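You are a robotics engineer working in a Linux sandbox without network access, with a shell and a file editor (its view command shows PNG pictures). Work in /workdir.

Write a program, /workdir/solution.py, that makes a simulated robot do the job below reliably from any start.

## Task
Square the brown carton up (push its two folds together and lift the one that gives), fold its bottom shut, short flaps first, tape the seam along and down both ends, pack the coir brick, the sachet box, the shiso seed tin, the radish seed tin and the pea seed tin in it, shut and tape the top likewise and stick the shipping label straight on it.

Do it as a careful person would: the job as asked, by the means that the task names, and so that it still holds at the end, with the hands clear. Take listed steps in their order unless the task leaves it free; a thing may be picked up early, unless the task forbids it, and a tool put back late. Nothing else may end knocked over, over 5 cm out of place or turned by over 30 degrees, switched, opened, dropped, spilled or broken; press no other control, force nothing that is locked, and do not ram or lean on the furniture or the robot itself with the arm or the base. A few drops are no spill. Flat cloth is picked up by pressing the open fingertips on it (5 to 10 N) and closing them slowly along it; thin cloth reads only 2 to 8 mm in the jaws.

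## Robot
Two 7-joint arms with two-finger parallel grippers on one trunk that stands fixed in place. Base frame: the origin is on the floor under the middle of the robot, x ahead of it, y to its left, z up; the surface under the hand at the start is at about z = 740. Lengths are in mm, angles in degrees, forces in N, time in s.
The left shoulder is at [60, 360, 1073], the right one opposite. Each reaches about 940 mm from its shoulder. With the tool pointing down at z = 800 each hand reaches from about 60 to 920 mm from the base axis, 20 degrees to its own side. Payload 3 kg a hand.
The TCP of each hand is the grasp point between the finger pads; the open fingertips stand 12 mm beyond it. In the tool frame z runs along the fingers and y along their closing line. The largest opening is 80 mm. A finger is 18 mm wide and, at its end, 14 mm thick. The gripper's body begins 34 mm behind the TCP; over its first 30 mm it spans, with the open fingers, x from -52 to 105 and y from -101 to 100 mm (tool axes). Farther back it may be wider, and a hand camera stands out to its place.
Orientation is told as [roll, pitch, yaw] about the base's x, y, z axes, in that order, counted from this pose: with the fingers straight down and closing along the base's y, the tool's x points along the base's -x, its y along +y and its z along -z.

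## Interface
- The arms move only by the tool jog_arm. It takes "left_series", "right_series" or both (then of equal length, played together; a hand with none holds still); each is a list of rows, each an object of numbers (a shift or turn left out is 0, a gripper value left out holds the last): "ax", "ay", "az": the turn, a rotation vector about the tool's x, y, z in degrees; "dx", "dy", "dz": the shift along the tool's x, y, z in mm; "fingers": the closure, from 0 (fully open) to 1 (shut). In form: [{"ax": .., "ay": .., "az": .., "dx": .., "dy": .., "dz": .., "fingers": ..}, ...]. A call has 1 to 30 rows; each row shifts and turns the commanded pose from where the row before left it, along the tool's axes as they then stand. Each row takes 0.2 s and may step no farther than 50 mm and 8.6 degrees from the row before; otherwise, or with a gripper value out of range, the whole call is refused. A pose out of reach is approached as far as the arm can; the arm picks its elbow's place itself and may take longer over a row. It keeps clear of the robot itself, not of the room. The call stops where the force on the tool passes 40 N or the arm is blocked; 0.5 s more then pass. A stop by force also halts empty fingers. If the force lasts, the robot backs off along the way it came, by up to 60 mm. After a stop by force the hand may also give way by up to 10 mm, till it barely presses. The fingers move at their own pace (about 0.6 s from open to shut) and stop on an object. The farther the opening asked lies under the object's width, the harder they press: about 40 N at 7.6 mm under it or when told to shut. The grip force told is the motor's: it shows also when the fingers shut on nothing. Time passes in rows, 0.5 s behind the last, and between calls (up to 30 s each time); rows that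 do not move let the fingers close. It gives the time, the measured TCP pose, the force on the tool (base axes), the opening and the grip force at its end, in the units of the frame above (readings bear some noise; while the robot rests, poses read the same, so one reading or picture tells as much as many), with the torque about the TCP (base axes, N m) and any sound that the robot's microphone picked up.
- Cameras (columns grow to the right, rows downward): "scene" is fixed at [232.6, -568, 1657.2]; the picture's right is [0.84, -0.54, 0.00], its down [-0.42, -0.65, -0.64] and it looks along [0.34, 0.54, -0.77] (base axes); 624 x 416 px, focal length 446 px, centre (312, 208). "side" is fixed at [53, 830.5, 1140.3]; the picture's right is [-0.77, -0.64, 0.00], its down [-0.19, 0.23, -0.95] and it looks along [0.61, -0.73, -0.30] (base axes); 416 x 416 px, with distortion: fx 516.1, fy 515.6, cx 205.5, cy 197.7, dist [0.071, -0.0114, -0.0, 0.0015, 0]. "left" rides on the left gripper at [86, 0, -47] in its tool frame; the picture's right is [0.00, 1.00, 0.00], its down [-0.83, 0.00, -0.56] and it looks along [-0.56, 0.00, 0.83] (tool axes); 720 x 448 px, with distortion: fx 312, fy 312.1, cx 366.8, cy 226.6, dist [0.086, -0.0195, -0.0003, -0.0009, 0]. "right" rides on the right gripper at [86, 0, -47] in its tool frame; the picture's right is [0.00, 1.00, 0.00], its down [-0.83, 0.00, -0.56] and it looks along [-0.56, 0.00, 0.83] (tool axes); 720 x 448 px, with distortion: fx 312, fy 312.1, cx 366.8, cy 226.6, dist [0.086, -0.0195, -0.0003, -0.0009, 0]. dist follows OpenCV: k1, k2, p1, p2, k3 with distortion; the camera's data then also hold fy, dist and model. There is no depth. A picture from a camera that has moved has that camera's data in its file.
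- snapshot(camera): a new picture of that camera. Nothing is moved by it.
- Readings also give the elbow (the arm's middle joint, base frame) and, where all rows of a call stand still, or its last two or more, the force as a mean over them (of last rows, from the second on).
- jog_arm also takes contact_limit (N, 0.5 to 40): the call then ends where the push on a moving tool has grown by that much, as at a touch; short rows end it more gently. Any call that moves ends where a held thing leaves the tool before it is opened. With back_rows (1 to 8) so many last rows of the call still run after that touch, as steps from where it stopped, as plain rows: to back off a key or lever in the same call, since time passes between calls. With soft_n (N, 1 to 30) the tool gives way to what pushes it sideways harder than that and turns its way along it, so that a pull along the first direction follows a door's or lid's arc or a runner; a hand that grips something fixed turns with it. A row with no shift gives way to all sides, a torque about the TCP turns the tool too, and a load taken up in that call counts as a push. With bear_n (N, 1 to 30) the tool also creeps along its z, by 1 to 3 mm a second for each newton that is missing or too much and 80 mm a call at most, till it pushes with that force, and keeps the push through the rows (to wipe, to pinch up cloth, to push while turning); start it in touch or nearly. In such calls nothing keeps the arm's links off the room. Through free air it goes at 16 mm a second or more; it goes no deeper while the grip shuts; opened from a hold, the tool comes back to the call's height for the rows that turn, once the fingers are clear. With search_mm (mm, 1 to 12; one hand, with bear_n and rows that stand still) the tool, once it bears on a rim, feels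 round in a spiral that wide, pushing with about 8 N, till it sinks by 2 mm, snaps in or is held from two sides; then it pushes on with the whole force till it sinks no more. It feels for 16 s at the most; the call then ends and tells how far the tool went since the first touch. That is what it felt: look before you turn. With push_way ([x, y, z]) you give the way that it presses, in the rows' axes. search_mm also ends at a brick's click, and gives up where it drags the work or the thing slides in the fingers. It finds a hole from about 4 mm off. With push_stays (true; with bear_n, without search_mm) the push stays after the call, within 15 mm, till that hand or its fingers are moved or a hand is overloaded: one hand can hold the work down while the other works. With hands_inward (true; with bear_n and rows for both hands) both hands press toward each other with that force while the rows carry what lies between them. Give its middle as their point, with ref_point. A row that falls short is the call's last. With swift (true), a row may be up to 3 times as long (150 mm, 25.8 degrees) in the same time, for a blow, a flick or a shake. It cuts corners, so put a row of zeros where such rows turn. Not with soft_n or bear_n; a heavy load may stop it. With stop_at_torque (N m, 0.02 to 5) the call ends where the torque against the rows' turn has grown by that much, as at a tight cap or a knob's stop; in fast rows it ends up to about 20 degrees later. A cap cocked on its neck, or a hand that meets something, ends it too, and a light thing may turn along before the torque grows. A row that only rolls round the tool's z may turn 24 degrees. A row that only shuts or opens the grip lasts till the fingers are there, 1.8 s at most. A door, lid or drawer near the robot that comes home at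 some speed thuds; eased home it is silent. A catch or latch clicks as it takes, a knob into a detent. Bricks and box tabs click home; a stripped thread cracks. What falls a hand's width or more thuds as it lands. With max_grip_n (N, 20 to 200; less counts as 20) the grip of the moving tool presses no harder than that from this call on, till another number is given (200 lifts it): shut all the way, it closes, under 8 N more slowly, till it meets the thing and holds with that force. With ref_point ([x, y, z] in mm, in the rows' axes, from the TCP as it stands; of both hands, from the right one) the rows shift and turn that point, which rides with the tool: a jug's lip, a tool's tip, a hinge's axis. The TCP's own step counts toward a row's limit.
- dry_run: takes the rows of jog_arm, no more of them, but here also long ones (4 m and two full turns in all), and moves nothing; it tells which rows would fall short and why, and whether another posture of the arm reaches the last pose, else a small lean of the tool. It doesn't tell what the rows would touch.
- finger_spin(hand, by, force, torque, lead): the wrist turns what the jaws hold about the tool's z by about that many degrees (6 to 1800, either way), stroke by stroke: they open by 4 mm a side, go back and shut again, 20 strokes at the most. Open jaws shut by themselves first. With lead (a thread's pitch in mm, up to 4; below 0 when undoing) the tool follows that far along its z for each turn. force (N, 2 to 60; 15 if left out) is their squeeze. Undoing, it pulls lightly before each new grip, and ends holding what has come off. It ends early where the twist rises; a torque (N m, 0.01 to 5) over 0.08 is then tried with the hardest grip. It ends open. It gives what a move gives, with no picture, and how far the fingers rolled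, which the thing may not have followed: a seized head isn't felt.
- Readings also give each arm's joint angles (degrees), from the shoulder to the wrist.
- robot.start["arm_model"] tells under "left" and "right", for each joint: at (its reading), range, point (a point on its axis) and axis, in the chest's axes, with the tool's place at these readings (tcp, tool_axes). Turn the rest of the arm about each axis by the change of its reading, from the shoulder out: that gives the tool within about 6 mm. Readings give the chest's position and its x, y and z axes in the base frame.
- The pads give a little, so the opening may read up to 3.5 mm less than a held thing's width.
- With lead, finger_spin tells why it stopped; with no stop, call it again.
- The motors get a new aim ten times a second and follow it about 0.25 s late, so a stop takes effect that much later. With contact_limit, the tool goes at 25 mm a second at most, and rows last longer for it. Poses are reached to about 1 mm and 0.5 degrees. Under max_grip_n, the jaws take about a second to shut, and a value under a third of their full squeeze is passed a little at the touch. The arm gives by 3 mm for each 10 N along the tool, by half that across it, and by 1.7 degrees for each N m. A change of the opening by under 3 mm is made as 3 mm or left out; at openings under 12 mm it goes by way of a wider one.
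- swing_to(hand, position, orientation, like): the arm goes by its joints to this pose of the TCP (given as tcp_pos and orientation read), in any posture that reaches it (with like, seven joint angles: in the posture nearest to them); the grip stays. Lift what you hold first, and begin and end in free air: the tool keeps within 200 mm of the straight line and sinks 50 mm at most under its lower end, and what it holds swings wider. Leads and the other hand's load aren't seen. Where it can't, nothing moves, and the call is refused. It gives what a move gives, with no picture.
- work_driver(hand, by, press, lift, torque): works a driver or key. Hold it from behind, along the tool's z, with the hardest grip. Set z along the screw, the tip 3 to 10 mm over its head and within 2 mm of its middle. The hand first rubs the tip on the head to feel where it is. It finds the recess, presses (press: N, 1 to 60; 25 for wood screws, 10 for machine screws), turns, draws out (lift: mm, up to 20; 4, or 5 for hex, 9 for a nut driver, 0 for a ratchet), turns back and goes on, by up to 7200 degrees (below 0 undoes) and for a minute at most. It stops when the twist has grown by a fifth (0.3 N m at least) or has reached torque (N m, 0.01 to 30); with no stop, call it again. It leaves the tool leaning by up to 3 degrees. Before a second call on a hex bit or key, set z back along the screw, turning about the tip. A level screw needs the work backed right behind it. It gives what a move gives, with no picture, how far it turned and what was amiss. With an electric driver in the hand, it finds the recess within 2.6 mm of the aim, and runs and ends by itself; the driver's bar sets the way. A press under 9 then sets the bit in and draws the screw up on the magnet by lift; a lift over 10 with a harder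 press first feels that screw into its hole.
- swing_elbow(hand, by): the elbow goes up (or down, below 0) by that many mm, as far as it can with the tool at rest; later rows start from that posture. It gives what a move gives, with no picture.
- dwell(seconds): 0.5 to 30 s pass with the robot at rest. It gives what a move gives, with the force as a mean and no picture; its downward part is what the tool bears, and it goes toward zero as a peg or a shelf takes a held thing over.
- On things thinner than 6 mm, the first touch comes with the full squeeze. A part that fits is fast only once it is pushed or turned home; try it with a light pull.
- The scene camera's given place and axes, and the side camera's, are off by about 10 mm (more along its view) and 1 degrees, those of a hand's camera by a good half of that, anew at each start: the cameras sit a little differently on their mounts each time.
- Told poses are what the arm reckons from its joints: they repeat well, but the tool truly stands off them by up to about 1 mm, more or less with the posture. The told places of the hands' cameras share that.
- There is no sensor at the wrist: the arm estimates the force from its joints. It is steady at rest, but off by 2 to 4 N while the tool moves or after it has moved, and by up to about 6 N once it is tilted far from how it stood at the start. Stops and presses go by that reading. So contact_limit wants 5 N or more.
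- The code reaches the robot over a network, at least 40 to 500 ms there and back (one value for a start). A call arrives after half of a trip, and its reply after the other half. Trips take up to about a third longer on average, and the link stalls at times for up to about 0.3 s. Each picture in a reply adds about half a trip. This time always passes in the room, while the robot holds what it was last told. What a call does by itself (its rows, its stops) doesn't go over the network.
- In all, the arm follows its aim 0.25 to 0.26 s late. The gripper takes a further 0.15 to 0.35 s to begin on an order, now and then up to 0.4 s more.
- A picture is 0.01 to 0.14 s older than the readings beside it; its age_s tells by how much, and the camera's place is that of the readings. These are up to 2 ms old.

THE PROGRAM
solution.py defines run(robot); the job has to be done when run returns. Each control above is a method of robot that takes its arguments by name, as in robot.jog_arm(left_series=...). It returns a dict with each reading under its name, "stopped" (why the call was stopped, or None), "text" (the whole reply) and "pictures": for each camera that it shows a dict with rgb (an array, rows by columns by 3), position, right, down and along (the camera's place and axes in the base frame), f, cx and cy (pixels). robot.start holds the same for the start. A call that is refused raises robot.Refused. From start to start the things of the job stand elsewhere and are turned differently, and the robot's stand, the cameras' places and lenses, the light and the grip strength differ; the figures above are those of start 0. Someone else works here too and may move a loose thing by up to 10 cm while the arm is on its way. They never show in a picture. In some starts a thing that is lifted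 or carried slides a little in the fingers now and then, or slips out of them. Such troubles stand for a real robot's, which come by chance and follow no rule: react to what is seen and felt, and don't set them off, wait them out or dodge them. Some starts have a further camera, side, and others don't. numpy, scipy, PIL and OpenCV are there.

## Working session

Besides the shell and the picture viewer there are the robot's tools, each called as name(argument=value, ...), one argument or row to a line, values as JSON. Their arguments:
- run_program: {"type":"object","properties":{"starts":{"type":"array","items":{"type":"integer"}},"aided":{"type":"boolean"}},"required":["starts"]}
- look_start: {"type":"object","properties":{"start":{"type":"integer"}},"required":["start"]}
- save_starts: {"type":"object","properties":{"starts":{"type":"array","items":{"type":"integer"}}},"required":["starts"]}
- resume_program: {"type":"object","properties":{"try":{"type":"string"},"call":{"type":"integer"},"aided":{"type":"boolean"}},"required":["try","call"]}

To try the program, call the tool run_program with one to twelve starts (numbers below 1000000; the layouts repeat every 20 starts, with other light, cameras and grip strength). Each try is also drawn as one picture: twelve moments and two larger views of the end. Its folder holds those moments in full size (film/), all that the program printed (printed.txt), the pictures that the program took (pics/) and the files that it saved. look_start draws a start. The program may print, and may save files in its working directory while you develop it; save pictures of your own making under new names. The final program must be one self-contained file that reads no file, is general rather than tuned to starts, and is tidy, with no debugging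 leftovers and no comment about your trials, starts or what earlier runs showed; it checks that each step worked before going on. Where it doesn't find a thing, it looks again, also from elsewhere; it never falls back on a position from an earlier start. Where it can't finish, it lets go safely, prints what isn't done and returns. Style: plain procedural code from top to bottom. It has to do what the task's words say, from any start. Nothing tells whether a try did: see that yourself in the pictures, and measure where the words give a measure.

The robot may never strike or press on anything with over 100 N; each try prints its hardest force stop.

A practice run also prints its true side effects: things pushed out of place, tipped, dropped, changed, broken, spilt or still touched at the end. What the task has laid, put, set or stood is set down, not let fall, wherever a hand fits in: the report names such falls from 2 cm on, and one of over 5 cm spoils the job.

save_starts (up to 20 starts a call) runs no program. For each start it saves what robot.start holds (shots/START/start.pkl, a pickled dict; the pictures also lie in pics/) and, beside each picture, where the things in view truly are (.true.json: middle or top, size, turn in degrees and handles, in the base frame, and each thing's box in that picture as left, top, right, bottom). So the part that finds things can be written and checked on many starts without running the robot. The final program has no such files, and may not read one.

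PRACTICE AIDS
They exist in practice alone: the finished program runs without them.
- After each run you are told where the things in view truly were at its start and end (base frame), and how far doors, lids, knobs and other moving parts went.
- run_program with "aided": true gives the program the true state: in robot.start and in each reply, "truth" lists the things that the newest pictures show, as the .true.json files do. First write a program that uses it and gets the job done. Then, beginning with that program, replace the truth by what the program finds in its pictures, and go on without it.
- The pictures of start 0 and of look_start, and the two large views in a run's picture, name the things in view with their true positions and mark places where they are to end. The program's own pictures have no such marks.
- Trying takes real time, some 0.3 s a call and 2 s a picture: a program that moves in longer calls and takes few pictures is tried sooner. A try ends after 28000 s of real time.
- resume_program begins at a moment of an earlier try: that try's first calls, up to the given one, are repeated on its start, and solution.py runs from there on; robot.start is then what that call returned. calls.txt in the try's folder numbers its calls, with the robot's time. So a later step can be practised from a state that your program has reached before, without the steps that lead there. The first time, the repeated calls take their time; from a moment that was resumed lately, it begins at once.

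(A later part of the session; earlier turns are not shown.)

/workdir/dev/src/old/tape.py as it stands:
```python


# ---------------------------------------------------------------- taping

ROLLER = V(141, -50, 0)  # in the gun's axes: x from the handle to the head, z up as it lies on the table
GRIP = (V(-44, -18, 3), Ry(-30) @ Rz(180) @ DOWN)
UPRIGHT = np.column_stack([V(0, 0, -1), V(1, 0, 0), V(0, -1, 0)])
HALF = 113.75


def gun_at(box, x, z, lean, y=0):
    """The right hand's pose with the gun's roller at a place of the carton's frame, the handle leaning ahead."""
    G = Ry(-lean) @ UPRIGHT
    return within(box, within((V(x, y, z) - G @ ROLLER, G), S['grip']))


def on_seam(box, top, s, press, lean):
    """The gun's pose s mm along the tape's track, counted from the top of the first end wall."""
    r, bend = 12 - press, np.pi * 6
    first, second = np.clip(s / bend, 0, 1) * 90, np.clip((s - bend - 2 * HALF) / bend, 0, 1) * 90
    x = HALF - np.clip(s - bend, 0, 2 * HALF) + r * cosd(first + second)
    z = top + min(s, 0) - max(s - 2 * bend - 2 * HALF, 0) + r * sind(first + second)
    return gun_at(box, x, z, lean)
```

```bash
cd /workdir/dev/src; cat tape.py pack.py label.py aid.py job.py
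```

```text
# ---------------------------------------------------------------- taping

# The gun's axes: x from the handle to the head, z up as it lies on the table.
ROLL, ROLLER = V(36, 9.5, 0), V(141, -50, 0)
TAIL = (V(-128, -18, 2), Ry(20) @ DOWN)
GRIP = (V(-44, -18, 3), Ry(-30) @ Rz(180) @ DOWN)
ON_ITS_HEAD = np.column_stack([V(0, 0, -1), V(1, 0, 0), V(0, -1, 0)])


def gun_at(box, x, z, lean):
    """The right hand's pose with the gun's roller over the carton's middle line and the handle leaning outward."""
    G = Ry(lean) @ ON_ITS_HEAD
    return within(box, within((V(x, 0, z) - G @ ROLLER, G), S['grip']))


def drag_gun(gun, to):
    """Slides the gun over the table by the end of its handle."""
    first, last = within(gun, TAIL), within(to, TAIL)
    ready('right', [shifted(first, V(0, 0, 250)), first, last, shifted(last, V(0, 0, 100))])
    go('right', shifted(first, V(0, 0, 50)), opening=44)
    go('right', first, mm=10)
    set_opening(['right'], 0)
    go('right', last, mm=8, deg=3)
    set_opening(['right'], 44)
    go('right', shifted(last, V(0, 0, 50)), shifted(last, V(0, 0, 250)))
    S['gun'] = to


def clear_of_feeder(gun):
    """The nearest place for the gun at which the hand that takes it keeps off the labels and their feeder."""
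    for step in range(13):
        turn = np.clip(-heading_of(gun), -2 * step, 2 * step)
        moved = gun[0] + step * V(-3, 4, 0), Rz(turn) @ gun[1]
        x, y, _ = within(moved, (V(-44, -120, 0), np.eye(3)))[0] - S['label']
        if y > 68 or x < -62 or (y > 50 and x < -38):
            break
    return moved if step else None


def press_on(hand, poses, push):
    """Steps through the poses till the hand pushes that much harder. Gives the number of the pose reached."""
    for i, pose in enumerate(poses):
        go(hand, pose, pose, pose, pose, mm=5)
        if i == 1:
            free = force(hand)
        if i > 1 and (free - force(hand)) @ unit(push) > np.linalg.norm(push):
            return i
    raise Trouble('the %s hand touched nothing' % hand)


def hold_pose(box, above):
    return within(box, place(Ry(-10) @ DOWN, V(9, 0, 12), V(-50, 0, S['top'] + above)))


def hold_shut(box):
    """Presses both long flaps down with the open fingers of the left hand."""
    ready('left', [hold_pose(box, 120), hold_pose(box, -8)]); shot('left', 'hold%03d' % NCALL[0])
    go('left', hold_pose(box, 80), hold_pose(box, 20), opening=80, mm=8)
    go('left', hold_pose(box, -7.5), opening=64, mm=4); settle(); watch('held')


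def roll_tape(box):
    """Rolls tape on to the end wall, from below up to its edge, and on along the seam past its middle."""
    top, wall = S['top'], HALF_LENGTH + 12
    gaps = np.arange(9, -10, -1.5)
    gap = gaps[press_on('right', [gun_at(box, wall + gap, top - 30, 48) for gap in gaps], box[1] @ V(-2.5, 0, 0))]
    gb('wall %.1f' % gap, box)
    go('right', gun_at(box, wall + gap - 3, top - 30, 48), mm=2); settle(); gb('pressed', box)
    go('right', gun_at(box, wall + gap - 3, top - 56, 48), mm=5); gb('low', box)
    go('right', gun_at(box, wall + gap - 3, top - 2, 48), mm=5); gb('high', box)
    go('right', gun_at(box, wall + gap + 10, top + 5, 48), gun_at(box, wall, top + 28, 34), gun_at(box, 105, top + 28, 20), mm=10, deg=4)
    gaps = np.arange(9, -10, -1.5)
    gap = gaps[press_on('right', [gun_at(box, 105, top + 12 + gap, 20) for gap in gaps], V(0, 0, -2.5))]
    gb('top %.1f' % gap, box)
    go('right', gun_at(box, 105, top + 12 + gap - 3, 20), mm=2); settle(); gb('pressed', box)
    go('right', gun_at(box, 110, top + 12 + gap - 3, 20), gun_at(box, -10, top + 12 + gap - 3, 20), mm=6); gb('end', box)
    go('right', gun_at(box, -5, top + 40, 20), gun_at(box, 100, top + 60, 30), mm=15, deg=4); gb('off', box)


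def tape_half():
    """Holds the flaps shut with the left hand and tapes the half of the seam that lies to the right, and its end wall."""
    box, top = set_carton(WORKING), S['top']
    gun = find_gun()
    if clear_of_feeder(gun):
        drag_gun(gun, clear_of_feeder(gun))
        gun = find_gun()
    S['grip'] = GRIP
    pick = within(gun, GRIP)
    way = [shifted(pick, V(0, 0, 100)), (V(box[0][0] + 50, gun[0][1] - 60, 1030), Rz(-90) @ GRIP[1]), gun_at(box, 170, top + 10, 48)]
    stroke = [gun_at(box, 130, top - 56, 48), gun_at(box, 130, top, 48), gun_at(box, 105, top + 12, 20), gun_at(box, -10, top + 12, 20)]
    hold_shut(box)
    S['load']['right'] = [GRIP[1].T @ (at - GRIP[0]) for at in (V(36, 10, 0), V(115, -35, 0))]
    ready('right', [shifted(pick, V(0, 0, 250)), pick] + way + stroke)
    go('right', shifted(pick, V(0, 0, 110)), opening=44); shot('right', 'gunnear%03d' % NCALL[0])
    go('right', shifted(pick, V(0, 0, 45)))
    go('right', pick, mm=6)
    set_opening(['right'], 0); settle(); shot('right', 'grip%03d' % NCALL[0]); gb('gripped', box); trace('grip', S['reply']['right_grasp_force'])
    go('right', shifted(pick, V(0, 0, 20)), mm=8)
    go('right', *way, mm=30, deg=6); shot('right', 'near%03d' % NCALL[0]); gb('near', box)
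    go('right', gun_at(box, 140, top - 30, 48), mm=10)
    roll_tape(box)
    go('right', *way[::-1], shifted(pick, V(0, 0, 15)), mm=30, deg=6); shot('right', 'back%03d' % NCALL[0]); gb('back', box)
    go('right', pick, mm=3, contact_limit=12)
    set_opening(['right'], 44)
    S['load']['right'] = []
    go('right', shifted(pick, V(0, 0, 45)), shifted(pick, V(0, 0, 250)))
    go('left', hold_pose(box, 30), mm=8)
    go('left', hold_pose(box, 120)); shot('left', 'tape%03d' % NCALL[0]); shot('right', 'wall%03d' % NCALL[0])


def tape_seam():
    tape_half(); mark('half')
    swivel(find_carton(), WORKING + 90)
    swivel(find_carton(), WORKING, by_ends=True); mark('round')
    tape_half(); mark('taped')


# ---------------------------------------------------------------- packing

# Each good's width, length and height; its middle's place in the carton as it is let go; how far it leans then, so that the
# gripper passes over the end wall; how far the gripper is pitched, so that its camera passes over the long wall; how deep it is held.
GOODS = {
    'coir brick': (V(52, 100, 34), V(22.5, 26, 775), 18, 22, 12),
    'sachet box': (V(48, 85, 30), V(-26, 33.5, 780.5), 10.5, 16, 8),
    'shiso seed tin': (V(54, 54, 40), V(-19, -49, 778), 14, 22, 12),
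    'radish seed tin': (V(54, 54, 40), V(0, 43, 801), 0, 15, 17),
    'pea seed tin': (V(54, 54, 40), V(0, -15, 804), 0, 15, 17),
}


def pack(name, box):
    size, slot, lean, pitch, bite = GOODS[name]
    at, heading = find_good(name)
    facing = -90 if slot[1] > 0 or not lean else 90
    grip = place(Ry(pitch) @ DOWN, V(0, 0, 12), V(0, 0, size[2] / 2 - bite))
    drop = within(box, within((slot, Ry(-np.sign(slot[0]) * lean) @ Rz(facing)), grip))
    yaw = nearest(heading_of(box) + facing, 0, 360)
    pick = within(flat(V(*at[:2], 746 + size[2] / 2), np.clip(yaw, -80, 80) if 'tin' in name else nearest(heading + 90, yaw / 2, 180)), grip)
    off_wall = box[1] @ V(0, -8 * np.sign(slot[1]) * bool(lean), 0)
    way = [shifted(pick, V(0, 0, 150)), shifted(drop, off_wall + V(0, 0, 150))]
    ready('left', [shifted(pick, V(0, 0, 170)), pick] + way + [drop])
    go('left', shifted(pick, V(0, 0, 110)), opening=size[0] + 18); shot('left', 'good%03d' % NCALL[0])
    go('left', shifted(pick, V(0, 0, 25))); go('left', pick, mm=8)
    set_opening(['left'], 0); settle(); trace(name, 'width', width('left'), S['reply']['left_grasp_force'], pose_of('left')[0] - pick[0])
    go('left', *way, mm=25); shot('left', 'held%03d' % NCALL[0]); t = seen(name); trace(t and box[1].T @ (V(*t['centre']) - box[0]), force('left'))
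    go('left', shifted(drop, off_wall + V(0, 0, 50)), mm=20)
    touched = go('left', shifted(drop, V(0, 0, 38)), drop, mm=4, contact_limit=7); a = pose_of('left')[0]; settle()
    trace('touch', touched, pose_of('left')[0] - drop[0]); t = seen(name); trace(t and box[1].T @ (V(*t['centre']) - box[0]), force('left'))
    set_opening(['left'], size[0] + 5); settle()
    go('left', shifted(drop, V(0, 0, 30) + box[1] @ V(-np.sign(slot[0]) * 30 * sind(lean), 0, 0)), mm=8); t = seen(name)
    trace('let go', t and (box[1].T @ (V(*t['centre']) - box[0]), t['tilt'], t['yaw']))
    go('left', way[1]); shot('left', 'in%03d' % NCALL[0]); fl()
    for n in GOODS:
        t = seen(n)
        if t and t['centre'][1] < box[0][1] + 100: trace('packed', n, box[1].T @ (V(*t['centre']) - box[0]), t['tilt'], t['yaw'])


# ---------------------------------------------------------------- labelling

LABELLING = 30  # the carton's heading while it is labelled


def pinch(label, along, up, back=0):
    """The right hand's pose with its fingertips over and under a label's near end, which slopes up toward the hand."""
    R = Ry(45) @ Rz(35) @ frame(V(1, 0, 0), V(0, 1, 0))
    return within(label, place(R, V(0, 0, 12 + back), V(along, 0, up)))


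def dab(label, along, across, up, lean=0):
    """The left hand's pose with its fingertips over a place on the label, leaning away from the right hand."""
    R = Rz(35) @ frame(V(-sind(lean), 0, -cosd(lean)), V(1, 0, 0))
    return within(label, place(R, V(0, 0, 12), V(along, across, up + 9 * sind(lean))))


def peel_label():
    label = find_label()
    take = [pinch(label, -31, 120, 40), pinch(label, -31, -1, 40), pinch(label, -31, -1), pinch(label, -29, 22), pinch(label, -29, 150)]
    withdraw(*HANDS)
    ready('right', take + [shifted(take[-1], V(0, 400, 0))]); lw('above', 'right')
    go('right', take[1], opening=34)
    go('right', take[2], mm=8)
    go('right', take[3], mm=3)
    set_opening(['right'], 0); settle()
    go('right', pinch(label, -29, 70), mm=5)
    go('right', take[4]); lw('up', 'right'); mark('up')


def lay_label(box):
    """Lays the label on the carton, pins it there with the left hand and draws the right hand's fingers off it."""
    patch = within(box, flat(V(0, -34, S['top'] - 0.5), 0))
    lay = [pinch(patch, 50 - 85 * cosd(slope), 85 * sind(slope)) for slope in (53, 46, 39, 32, 28)]
    off = pinch(patch, 50 - 85 * cosd(28), 85 * sind(28), 40)
    ready('right', [shifted(lay[0], V(0, 0, 90))] + lay + [off]); lw('over', 'right')
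    go('right', shifted(lay[0], V(0, 0, 10)), mm=20)
    go('right', *lay, mm=3)
    ready('left', [dab(patch, 80, 0, 130, 20), dab(patch, 34, 0, 0, 20)]); lw('look', 'left')
    go('left', dab(patch, 40, 0, 25, 20), opening=0, mm=20)
    go('left', dab(patch, 36, 0, -3, 20), mm=3); settle(); trace('pinned', force('left'))
    set_opening(['right'], 14)
    go('right', off, mm=3)
    nudge('right', V(0, 0, 100))
    withdraw('right')
    go('left', dab(patch, 36, 0, 15, 20), mm=8)
    return patch


def press_label(label):
    """Dabs the label all over with the left hand's fingertips."""
    for along in (36, 12, -12, -36):
        for across in (0, -24, 24):
            go('left', dab(label, along, across, 6), mm=15)
            go('left', *[dab(label, along, across, up) for up in (-2.5, -2.5)], mm=2.2)
            go('left', dab(label, along, across, 8), mm=8)
    go('left', dab(label, 0, 0, 120)); lw('pressed', 'left')


# ---------------------------------------------------------------- truth stand-ins
def watch(tag):
    fl(tag)
def peek(tag):
    n = NCALL[0]
    for h in HANDS: shot(h, 'peek_%s%03d%s' % (tag, n, h[0]))
def carton_pictures(tag):
    ready_both([[(S['centre'] + V(-20, 230 * SIDE[hand], 1075), Rx(-20 * SIDE[hand]) @ Rz(-90 * SIDE[hand]) @ DOWN) for hand in HANDS]])
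    n = NCALL[0]; a = []
    for h in HANDS: shot(h, '%s%03d%s' % (tag, n, h[0])); a += S['reply']['truth']
    if not any(t['name'] == 'brown carton' for t in a): shot('scene'); a += S['reply']['truth']
    S['reply']['truth'] = a; fl(tag)
def find_sheet():
    carton_pictures('sheet'); c = T('brown carton')
    return flat(V(*c['centre'][:2], TABLE), nearest(c['yaw'] + 90, 0, 180))
def find_tube():
    carton_pictures('tube'); c = T('brown carton'); h = nearest(c['yaw'] + 90, 0, 180)
    return V(*c['centre'][:2], 0) - Rz(h) @ V(0, 77 / sind(c['tilt']) - (900 - c['centre'][2]) / np.tan(np.radians(c['tilt'])), 0), h
def find_carton():
    carton_pictures('box'); c = T('brown carton'); h = nearest(c['yaw'], S['heading'], 180)
    p = V(*c['centre'][:2], 0); side = np.sign((Rz(h).T @ (p - S['centre']))[1])
    S['centre'] = p - Rz(h) @ V(0, side * 77, 0)
    w = T('brown carton right wall'); o = Rz(h).T @ (V(*w['centre'][:2], 0) - S['centre'])
    S['shear'] = 0
    if abs(abs(o[0]) - 112) < 8 and abs(o[1]) < 8:
        S['centre'] = S['centre'] + Rz(h) @ V(o[0] - np.sign(o[0]) * 112, 0, 0); S['shear'] = np.degrees((o[0] - np.sign(o[0]) * 112) / 77 * side)
    trace('carton', S['centre'], h, S['shear'])
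    return flat(S['centre'], h)
def survey():
    S['shelf'], S['centre'] = 515, V(520, 0, 0)
    shot('scene', 'scene')
    ready_both([[(V(380, 330 * SIDE[hand], 1030), DOWN) for hand in HANDS]])
    set_opening(HANDS, 80); settle()
    for h in HANDS: shot(h, 'sv0' + h[0])
    S['label'] = V(*T('shipping label')['centre']); S['shelf'] = S['label'][0] + 45
    g = T('red tape gun'); S['gun'] = flat(V(*g['centre'][:2], 769), g['yaw'])
    S['spot'] = V(np.clip(550, S['label'][0] - 100, S['label'][0] + 15), (clear_of_feeder(S['gun']) or S['gun'])[0][1] + 272, 0)
    targets = V(*T('picking board')['centre'][:2], 770), (S['label'] + S['gun'][0]) / 2
    targets = [np.minimum(t, V(580, 450, 999)) for t in targets]
    for k, (d, yaw) in enumerate([((-120, 0, 290), 0), ((-10, 110, 270), -70), ((-190, 40, 240), -15), ((-10, -110, 270), 70), ((30, 0, 290), 0)]):
        both([[cam_pose(t + V(*d) * V(1, side, 1), t, Rz(yaw * side) @ V(-1, 0, 0)) for t, side in zip(targets, (1, -1))]])
        for h in HANDS: shot(h, 'sv%d%s' % (k + 1, h[0]))
    c = T('brown carton'); S['centre'] = within(flat(V(*c['centre'][:2], 0), nearest(c['yaw'] + 90, 0, 180)), flat(V(0, -75, 0), 0))[0]
    S['heading'] = 0; S['top'] = BOTTOM_UP
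    trace('spot', S['spot'], 'label', S['label'], 'gun', S['gun'][0])
def find_gun():
    ready('right', [shifted(within(S['gun'], GRIP), V(0, 0, 250))])
    shot('right', 'gun%03d' % NCALL[0]); g = seen('red tape gun'); trace('gun', g and (g['centre'], g['yaw']))
    if g: S['gun'] = flat(V(*g['centre'][:2], 769), g['yaw'])
    return S['gun']
def seen(name):
    return next((t for t in S['reply'].get('truth') or [] if t['name'] == name), None)
def find_good(name):
    t = T(name); return V(*t['centre']), t['yaw']
def find_label():
    ready('right', [cam_pose(S['label'] + V(-60, 0, 230), S['label'], V(-1, 0, 0))]); shot('right', 'label%03d' % NCALL[0])
    t = T('shipping label'); return flat(V(*t['centre']), nearest(t['yaw'] + 90, 0, 180))
def lw(tag, hand):
    shot(hand, 'lab_%s%03d' % (tag, NCALL[0])); t = seen('shipping label')
    trace(tag, NCALL[0], t and {k: v for k, v in t.items() if k not in ('name', 'box', 'size')}, 'w', width('right'), 'FR', force('right'), 'FL', force('left'))
def trial():
    survey(); mark('surveyed')
    square_up(); mark('squared')
    stand_bottom_up(); mark('stood')
    S['flaps up'] = True; set_carton(WORKING); S['flaps up'] = False
    splay_flaps(False, -90)
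    fold_short_flaps(0)
    raise_flaps(False, -50, 90); mark('bottom folded')
    tape_seam()
    turn_over(); mark('upright')
    S['flaps up'] = True; set_carton(WORKING); S['flaps up'] = False
    splay_flaps(False, -120)
    splay_flaps(True, -127.5); mark('splayed')
    box = find_carton(); box = flat(box[0], heading_of(box) + S["shear"] + 180)
    for name in GOODS:
        pack(name, box)
    mark('packed')
    raise_flaps(True, -73, 8)
    fold_short_flaps(-15)
    raise_flaps(False, -70, 95); mark('top folded')
    tape_seam()
    box = set_carton(LABELLING); mark('label')
    peel_label()
    press_label(lay_label(box))
    carton_pictures('done')
```

```bash
cd /workdir/dev/src; cat dbg.py end.py t9.py; cat ../mk2.sh ../lg.sh ../mont.py ../vis.py; ls /workdir /workdir/dev
```

```text
# ---------------------------------------------------------------- dev only
import pickle, builtins
np.set_printoptions(precision=1, suppress=True, linewidth=220)
_log = open('log.txt', 'w')
TR = {}
def ARM_MODEL(robot):
    return robot.start.get('arm_model') or pickle.load(open('/workdir/shots/0/start.pkl', 'rb'))['arm_model']
def trace(*a):
    builtins.print(*a, file=_log); _log.flush()
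_act = act
NCALL = [0]
def act(control, **arguments):
    r = _act(control, **arguments); NCALL[0] += 1
    note(r)
    ex = [l[:200] for l in r['text'].split('\n') if l and not l.startswith(('left_', 'right_', 'clock', 'chest', 'left joints', 'right joints', 'heard: rip'))]
    if ex and control != 'snapshot': trace('   #%d t=%.0f' % (NCALL[0], r['clock']), ex)
    return r
def note(r):
    for t in r.get('truth') or []:
        o = TR.get(t['name']); TR[t['name']] = t
        if o and 'centre' in t and not t['name'].startswith('brown carton ') and np.linalg.norm(V(*t['centre']) - o['centre']) > 12:
            d = min(np.linalg.norm(V(*r[h + '_tcp_pos']) - c) for h in HANDS for c in (t['centre'], o['centre']))
            if d > (200 if 'carton' in t['name'] or 'gun' in t['name'] else 70): trace('   MOVED #%d' % NCALL[0], t['name'], o['centre'], o.get('yaw'), '->', t['centre'], t.get('yaw'), 'L', r['left_tcp_pos'], 'R', r['right_tcp_pos'])
def T(name): return TR.get(name) or TR.get('brown carton ' + name)
def shot(cam, name=None):
    try: r = S['robot'].snapshot(camera=cam); NCALL[0] += 1
    except S['robot'].Refused: return
    note(r)
    S['reply']['truth'] = r.get('truth') or []
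    p = r['pictures'][cam]; p['truth'] = r.get('truth'); p['all'] = dict(TR); p['state'] = {k: S.get(k) for k in ('centre', 'heading', 'top', 'left', 'right', 'label', 'gun')}; p['reply'] = {k: v for k, v in r.items() if k not in ('pictures', 'truth', 'text')}
    if name:
        pickle.dump(p, open(name + '.pkl', 'wb'))
    return p
def fl(tag=''):
    seen = {x['name'] for x in S['reply'].get('truth', [])}
    c = T('brown carton') or dict(centre=None, yaw=None, tilt=None)
    flaps = ' '.join('%s%s=%.0f' % (n.split()[2][:2], n.split()[3][0].upper(), t['now']) for n, t in sorted(TR.items()) if n.endswith('flap') and abs(t['now']) > 1.5 and n in seen)
    walls = [t['now'] for n, t in TR.items() if n.endswith('wall') and n in seen]
    trace('%s #%d t=%.0f c=%s yaw %s tilt %s %s %s | FL%s FR%s' % (tag, NCALL[0], S['reply']['clock'], c['centre'], c['yaw'], c['tilt'], walls[:1], flaps, force('left'), force('right')))
def qs(tag=''):
    trace(tag, 'qL', joints('left').round(), 'qR', joints('right').round())
def parts():
    for t in S['reply'].get('truth', []):
        if 'carton' in t['name']: trace('   ', t['name'][13:], {k: v for k, v in t.items() if k in ('centre', 'top', 'yaw', 'tilt', 'now', 'pivot', 'axis', 'size')})
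def names(): trace([t['name'] for t in S['reply'].get('truth', []) if 'carton' not in t['name']])
def gb(tag, box):
    p, R = pose_of('right'); G = R @ S['grip'][1].T
    roller = box[1].T @ (p + G @ (ROLLER - S['grip'][0]) - box[0])
    g = T('red tape gun'); seen = any(x['name'] == 'red tape gun' for x in S['reply'].get('truth') or [])
    off = S['grip'][0] + G.T @ (np.array(g['centre']) - p) if seen else None
    c = T('brown carton'); heard = [l[7:] for l in S['heard'].split('\n') if 'heard' in l]; S['heard'] = ''
    trace(tag, '#%d roller' % NCALL[0], roller, 'F', box[1].T @ force('right'), 'Ty %.2f' % (box[1].T @ S['reply']['right_torque'])[1], 'w', width('right'), 'gun', off, 'FL', box[1].T @ force('left'), [int(x) for x in c['centre'][:2]], int(c['yaw']), heard or '')
def cam_pose(cam_pos, target, x):
    along = unit(np.array(target, float) - cam_pos)
    down = -np.array(x, float); down = unit(down - along * down.dot(along))
    C = np.column_stack([np.cross(down, along), down, along])
    Ct = np.column_stack([[0, 1, 0], unit([-0.827, 0, -0.562]), unit([-0.562, 0, 0.827])])
    R = C @ Ct.T
    return (np.array(cam_pos, float) - R @ V(86, 0, -47), R)
LIMITS = ['q1', 'q2', 'q3', 'q4', 'q5', 'q6', 'q7', 'ms', 'co', 'tb', 'sh', 'aa', 'jp']
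def mark(tag):
    trace('MARK', tag, NCALL[0], 't=%.0f' % S['reply']['clock'])
    pickle.dump(({k: v for k, v in S.items() if k not in ('robot', 'reply', 'heard')}, TR), open('state%d.pkl' % NCALL[0], 'wb'))
def restore(run, n):
    s, tr = pickle.load(open('/workdir/runs/%s/state%d.pkl' % (run, n), 'rb'))
    S.update(s); tr.update(TR); TR.update(tr); NCALL[0] = n


def run(robot):
    begin(robot)
    for t in robot.start.get('truth') or []: TR[t['name']] = t
    try: trial()
    except Exception as e:
        import traceback; trace(''.join(traceback.format_exc().splitlines(True)[-9:]))
        trace('TROUBLE', e); qs(); fl()
        for h in HANDS: trace(h, pose_of(h)[0], S['reply'][h + '_orientation'])
        for c in ('left', 'right', 'scene', 'side'): shot(c, 'stop_' + c)
def trial():
    restore('091_start5', 450); S['top'] = UPRIGHT; S['spot'] = V(498, 50, 0)
    box = find_carton(); box = flat(box[0], heading_of(box) + S["shear"])
    for name in GOODS:
        pack(name, box)
    mark('packed')
    raise_flaps(True, -73, 8)
    fold_short_flaps(-15)
    raise_flaps(False, -70, 95); mark('top folded')
    tape_seam()
    box = set_carton(LABELLING); mark('label')
    peel_label()
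    press_label(lay_label(box))
    carton_pictures('done')
#!/bin/bash
cd /workdir/dev/src; f=""; for a in core dbg arm "$@" end; do f="$f $a.py"; done; cat $f > /workdir/solution.py; python3 -m py_compile /workdir/solution.py && echo ok
#!/bin/bash
# lg.sh run_dir [lines]
grep -v "swung\|^ready\|  best\|  plan\|^    [~^ ]" /workdir/runs/$1/log.txt | cut -c1-${3:-190} | tail -${2:-20}
import sys, cv2, numpy as np, pickle, os
cols, scale = int(sys.argv[1]), float(sys.argv[2])
ims = []
for f in sys.argv[3:]:
    im = pickle.load(open(f, 'rb'))['rgb'][:, :, ::-1].copy() if f.endswith('.pkl') else cv2.imread(f)
    im = cv2.resize(im, None, fx=scale, fy=scale, interpolation=cv2.INTER_AREA if scale < 1 else cv2.INTER_CUBIC)
    cv2.putText(im, os.path.basename(os.path.dirname(os.path.abspath(f)))[-7:] + ' ' + os.path.basename(f)[:-4], (3, 14), 0, 0.45, (0, 255, 255), 1)
    ims.append(im)
h, w = max(i.shape[0] for i in ims), max(i.shape[1] for i in ims)
out = np.zeros((h * -(-len(ims) // cols), w * cols, 3), np.uint8)
for k, im in enumerate(ims): out[k // cols * h:k // cols * h + im.shape[0], k % cols * w:k % cols * w + im.shape[1]] = im
cv2.imwrite('/tmp/m.png', out)
import numpy as np, cv2
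from scipy.spatial.transform import Rotation as Rot
from scipy.optimize import least_squares

def camera_of(pic, fix=None):
    axes = np.column_stack([pic['right'], pic['down'], pic['along']])
    u, _, vt = np.linalg.svd(axes); axes = u @ vt
    place = np.array(pic['position'], float)
    if fix is None: fix = pic.get('fix', np.zeros(6))
    return place + axes @ fix[:3], axes @ Rot.from_rotvec(np.radians(fix[3:])).as_matrix()

def project(pic, P):
    place, axes = camera_of(pic)
    d = (np.asarray(P, float) - place) @ axes
    z = np.where(d[..., 2] > 1, d[..., 2], np.nan)
    x, y = d[..., 0] / z, d[..., 1] / z
    if pic.get('dist') is not None:
        k1, k2, p1, p2, k3 = pic['dist']
        r = x * x + y * y
        r = np.where(r < 3, r, np.nan)
        s = 1 + r * (k1 + r * (k2 + r * k3))
        x, y = x * s + 2 * p1 * x * y + p2 * (r + 2 * x * x), y * s + p1 * (r + 2 * y * y) + 2 * p2 * x * y
    return np.nan_to_num(np.stack([x * pic['f'] + pic['cx'], y * pic.get('fy', pic['f']) + pic['cy']], -1), nan=-999)

def rays(pic, uv):
    K = np.array([[pic['f'], 0, pic['cx']], [0, pic.get('fy', pic['f']), pic['cy']], [0, 0, 1]])
    n = cv2.undistortPointsIter(np.asarray(uv, float).reshape(-1, 1, 2), K, pic.get('dist'), None, None, (3, 20, 1e-6)).reshape(-1, 2)
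    place, axes = camera_of(pic)
    d = np.column_stack([n, np.ones(len(n))]) @ axes.T
    return place, d / np.linalg.norm(d, axis=1)[:, None]

def on_plane(pic, uv, z):
    o, d = rays(pic, uv)
    return o + d * ((z - o[2]) / d[:, 2])[:, None]

def finger_mask(pic):
    h, w = pic['rgb'].shape[:2]
    m = np.full((h, w), 255, np.uint8)
    cv2.fillPoly(m, [np.array([[60, 448], [150, 335], [265, 320], [265, 448]]), np.array([[470, 448], [470, 320], [590, 335], [680, 448]])], 0)
    return m

def plan_view(pic, z, centre, half, res):
    a = np.arange(-half, half, res)
    X, Y = np.meshgrid(centre[0] - a, centre[1] - a, indexing='ij')
    uv = project(pic, np.stack([X, Y, np.full_like(X, z)], -1)).astype(np.float32)
    return cv2.remap(pic['rgb'], uv[..., 0], uv[..., 1], cv2.INTER_CUBIC), cv2.remap(finger_mask(pic), uv[..., 0], uv[..., 1], cv2.INTER_NEAREST)

def calibrate(pics, centre, z=775, verbose=False):
    sift = cv2.SIFT_create(contrastThreshold=0.02, enable_precise_upscale=True)
    feats = []
    half, res = 330, 0.8
    for pic in pics:
        pic['fix'] = np.zeros(6)
        im, mask = plan_view(pic, z, centre, half, res)
        kp, des = sift.detectAndCompute(cv2.cvtColor(im, cv2.COLOR_RGB2GRAY), cv2.erode(mask, np.ones((15, 15))))
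        keep = [i for i, k in enumerate(kp) if k.size < 14]
        pt = np.array([kp[i].pt for i in keep])
        P = np.column_stack([centre[0] + half - pt[:, 1] * res, centre[1] + half - pt[:, 0] * res, np.full(len(pt), z)])
        place, axes = camera_of(pic)
        d = (P - place) @ axes
        feats.append((P, d / np.linalg.norm(d, axis=1)[:, None], des[keep]))
    pairs = []
    for i in range(len(pics)):
        for j in range(i):
            near = (np.linalg.norm(feats[i][0][:, None] - feats[j][0][None], axis=2) < 60).astype(np.uint8)
            m = [a[0] for a in cv2.BFMatcher().knnMatch(feats[i][2], feats[j][2], k=2, mask=near) if len(a) == 2 and a[0].distance < min(0.7 * a[1].distance, 230)]
            if m: pairs.append((i, j, feats[i][1][[a.queryIdx for a in m]], feats[j][1][[a.trainIdx for a in m]]))
    def errors(fix):
        cams = [camera_of(p, fix) for p in pics]
        out = []
        for i, j, a, b in pairs:
            a, b = a @ cams[i][1].T, b @ cams[j][1].T
            base = cams[i][0] - cams[j][0]
            spread = np.hypot(np.linalg.norm(np.cross(base, a), axis=1), np.linalg.norm(np.cross(base, b), axis=1))
            out.append(np.cross(a, b) @ base / spread * pics[i]['f'])
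        return np.concatenate(out)
    fix = np.zeros(6)
    prior = np.array([5, 5, 7, .6, .6, .6])
    for scale in (10, 6, 3, 2, 1, 1, 0.6, 0.6):
        weight = 1 / (1 + (errors(fix) / scale) ** 2)
        fix = least_squares(lambda f: np.concatenate([errors(f) * weight, f / prior * 2]), fix).x
    e = errors(fix)
    if verbose: print('n', len(e), 'inl', (abs(e) < 1).sum(), 'med', np.median(abs(e)).round(2), 'before', np.median(abs(errors(np.zeros(6)))).round(2), 'fix', fix.round(2), [len(p[2]) for p in pairs])
    for p in pics: p['fix'] = fix
    return fix
/workdir:
__pycache__
dev
pics
runs
shots
solution.py
start0

/workdir/dev:
arm.py
cl0.py
e1.py
e10.py
e11.py
e12.py
e13.py
e14.py
e15.py
e16.py
e17.py
e18.py
e19.py
e2.py
e20.py
e21.py
e22.py
e23.py
e24.py
e25.py
e26.py
e27.py
e28.py
e29.py
e3.py
e30.py
e31.py
e4.py
e5.py
e6.py
e7.py
e8.py
e9.py
end0.py
fl0.py
gun0.py
k1.py
k10.py
k11.py
k12.py
k13.py
k14.py
k15.py
k16.py
k17.py
k18.py
k19.py
k2.py
k20.py
k21.py
k3.py
k4.py
k5.py
k6.py
k7.py
k8.py
k9.py
kin.py
kin2.py
kin_stub.py
last.sh
lay.py
lay2.py
layouts.pkl
layouts.py
lg.sh
lib0.py
mk.sh
mk2.sh
mont.py
off.py
off2.py
pack_snug.py
sq0.py
src
top.py
top2.py
tp.py
truth_all.pkl
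v1.py
v2.py
v3.py
vis.py
```

```bash
cd /workdir; ls runs/095_start27 | tr '\n' ' '; python3 dev/mont.py 3 0.8 runs/095_start27/{scene,sv0l,sv0r,sv1l,sv1r,sv2l,sv2r,sv3l,sv3r}.pkl
```

```text
back255.pkl back368.pkl back718.pkl back850.pkl box100l.pkl box100r.pkl box119l.pkl box119r.pkl box124l.pkl box124r.pkl box141l.pkl box141r.pkl box157l.pkl box157r.pkl box177l.pkl box177r.pkl box272l.pkl box272r.pkl box289l.pkl box289r.pkl box312l.pkl box312r.pkl box382l.pkl box382r.pkl box398l.pkl box398r.pkl box442l.pkl box442r.pkl box462l.pkl box462r.pkl box467l.pkl box467r.pkl box484l.pkl box484r.pkl box503l.pkl box503r.pkl box606l.pkl box606r.pkl box623l.pkl box623r.pkl box639l.pkl box639r.pkl box659l.pkl box659r.pkl box732l.pkl box732r.pkl box753l.pkl box753r.pkl box771l.pkl box771r.pkl box793l.pkl box793r.pkl box864l.pkl box864r.pkl box883l.pkl box883r.pkl calls.txt done963l.pkl done963r.pkl end417l.pkl end417r.pkl film film.png good508.pkl good527.pkl good546.pkl good568.pkl good587.pkl grip220.pkl grip336.pkl grip684.pkl grip818.pkl gun184.pkl gun204.pkl gun320.pkl gun666.pkl gun800.pkl gunnear215.pkl gunnear331.pkl gunnear679.pkl gunnear813.pkl held514.pkl held533.pkl held552.pkl held574.pkl held593.pkl hold207.pkl hold323.pkl hold669.pkl hold803.pkl in522.pkl in541.pkl in560.pkl in582.pkl in601.pkl lab_above894.pkl lab_look912.pkl lab_over907.pkl lab_pressed958.pkl lab_up902.pkl label887.pkl log.txt near224.pkl near340.pkl near688.pkl near822.pkl peek_carry080l.pkl peek_carry080r.pkl peek_carry403l.pkl peek_carry403r.pkl peek_carry422l.pkl peek_carry422r.pkl peek_drag041l.pkl peek_drag041r.pkl peek_flaps129l.pkl peek_flaps129r.pkl peek_flaps146l.pkl peek_flaps146r.pkl peek_flaps164l.pkl peek_flaps164r.pkl peek_flaps472l.pkl peek_flaps472r.pkl peek_flaps491l.pkl peek_flaps491r.pkl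 peek_flaps613l.pkl peek_flaps613r.pkl peek_flaps628l.pkl peek_flaps628r.pkl peek_flaps648l.pkl peek_flaps648r.pkl peek_sheet056l.pkl peek_sheet056r.pkl peek_swivel106l.pkl peek_swivel106r.pkl peek_swivel277l.pkl peek_swivel277r.pkl peek_swivel301l.pkl peek_swivel301r.pkl peek_swivel387l.pkl peek_swivel387r.pkl peek_swivel449l.pkl peek_swivel449r.pkl peek_swivel739l.pkl peek_swivel739r.pkl peek_swivel760l.pkl peek_swivel760r.pkl peek_swivel782l.pkl peek_swivel782r.pkl peek_swivel872l.pkl peek_swivel872r.pkl pics printed.txt scene.pkl sheet034l.pkl sheet034r.pkl sheet051l.pkl sheet051r.pkl solution.py state171.pkl state24.pkl state263.pkl state308.pkl state376.pkl state413.pkl state431.pkl state497.pkl state602.pkl state655.pkl state69.pkl state726.pkl state767.pkl state858.pkl state885.pkl state89.pkl state903.pkl sv0l.pkl sv0r.pkl sv1l.pkl sv1r.pkl sv2l.pkl sv2r.pkl sv3l.pkl sv3r.pkl sv4l.pkl sv4r.pkl sv5l.pkl sv5r.pkl tape261.pkl tape374.pkl tape724.pkl tape856.pkl tube073l.pkl tube073r.pkl wall262.pkl wall375.pkl wall725.pkl wall857.pkl 
```

View /tmp/m.png

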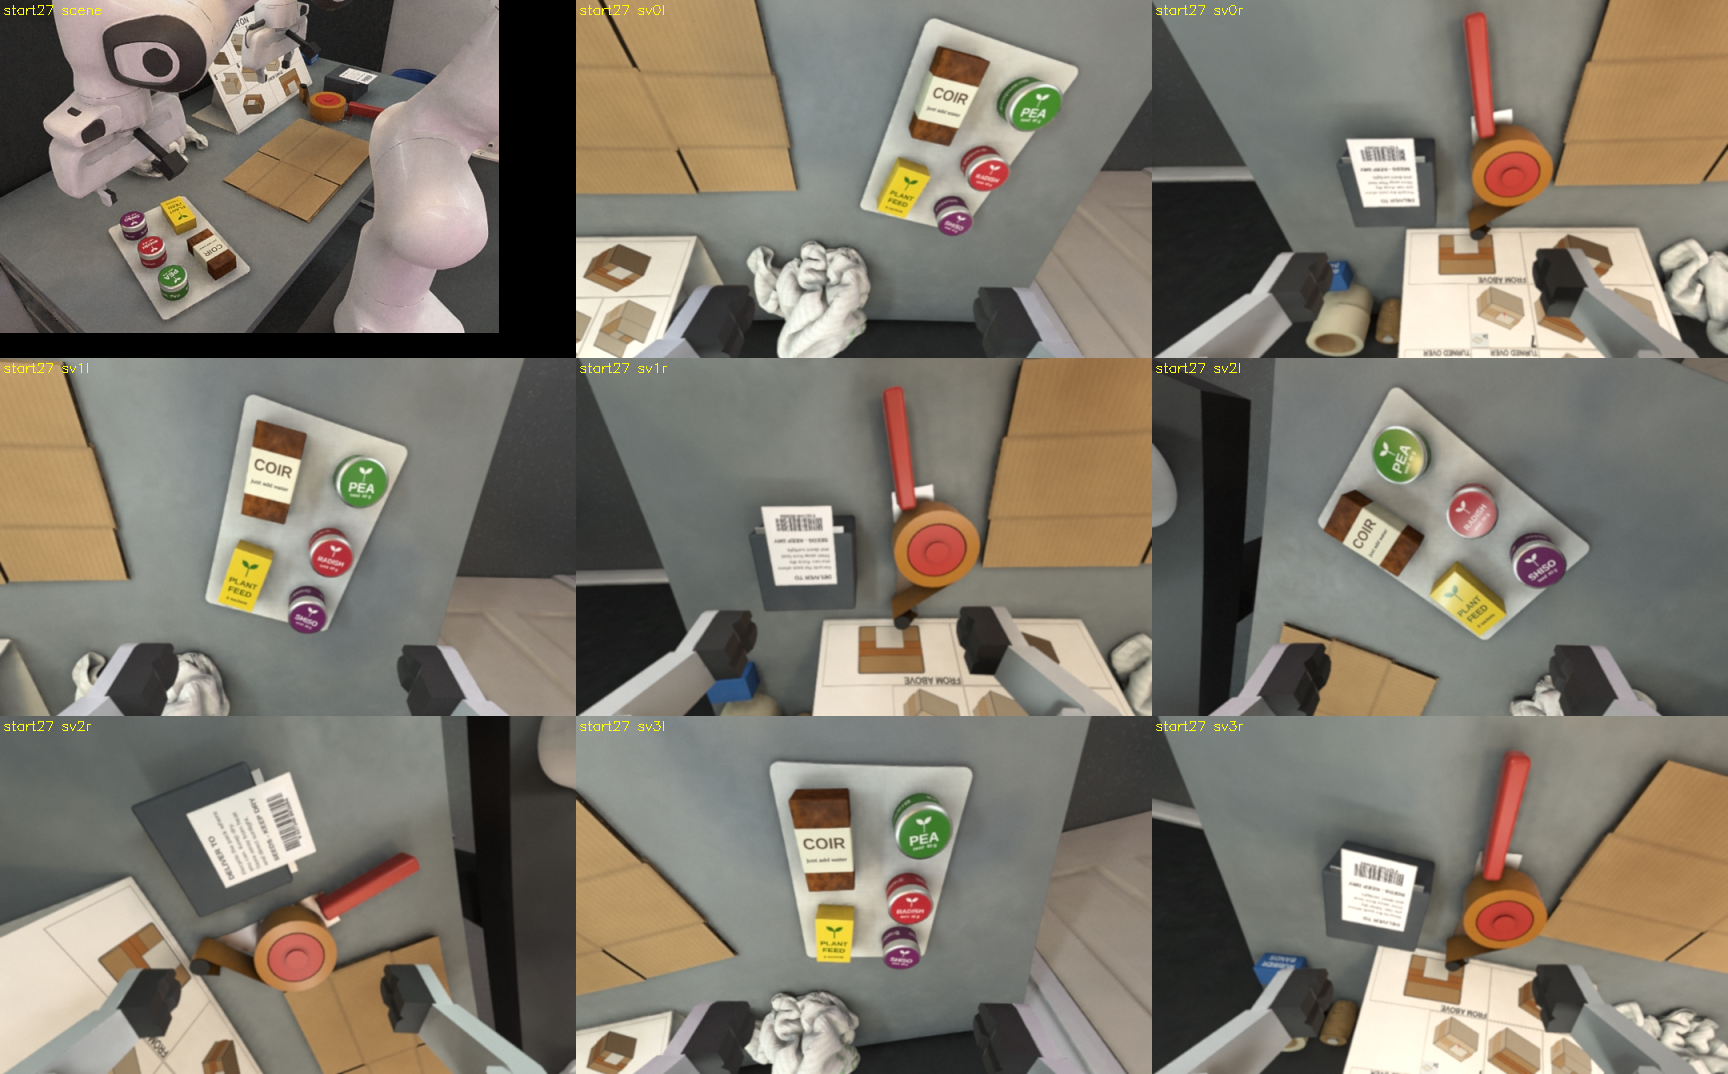

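```bash
cd /workdir; python3 dev/mont.py 4 0.66 runs/095_start27/{sheet034,tube073,box100,box119,box141,box157,box177,box272}{l,r}.pkl; cp /tmp/m.png /tmp/m1.png;  python3 dev/mont.py 4 0.66 runs/095_start27/{box382,end417,box442,box484,box503,box623,box639,done963}{l,r}.pkl
```

```text
(no output)
```

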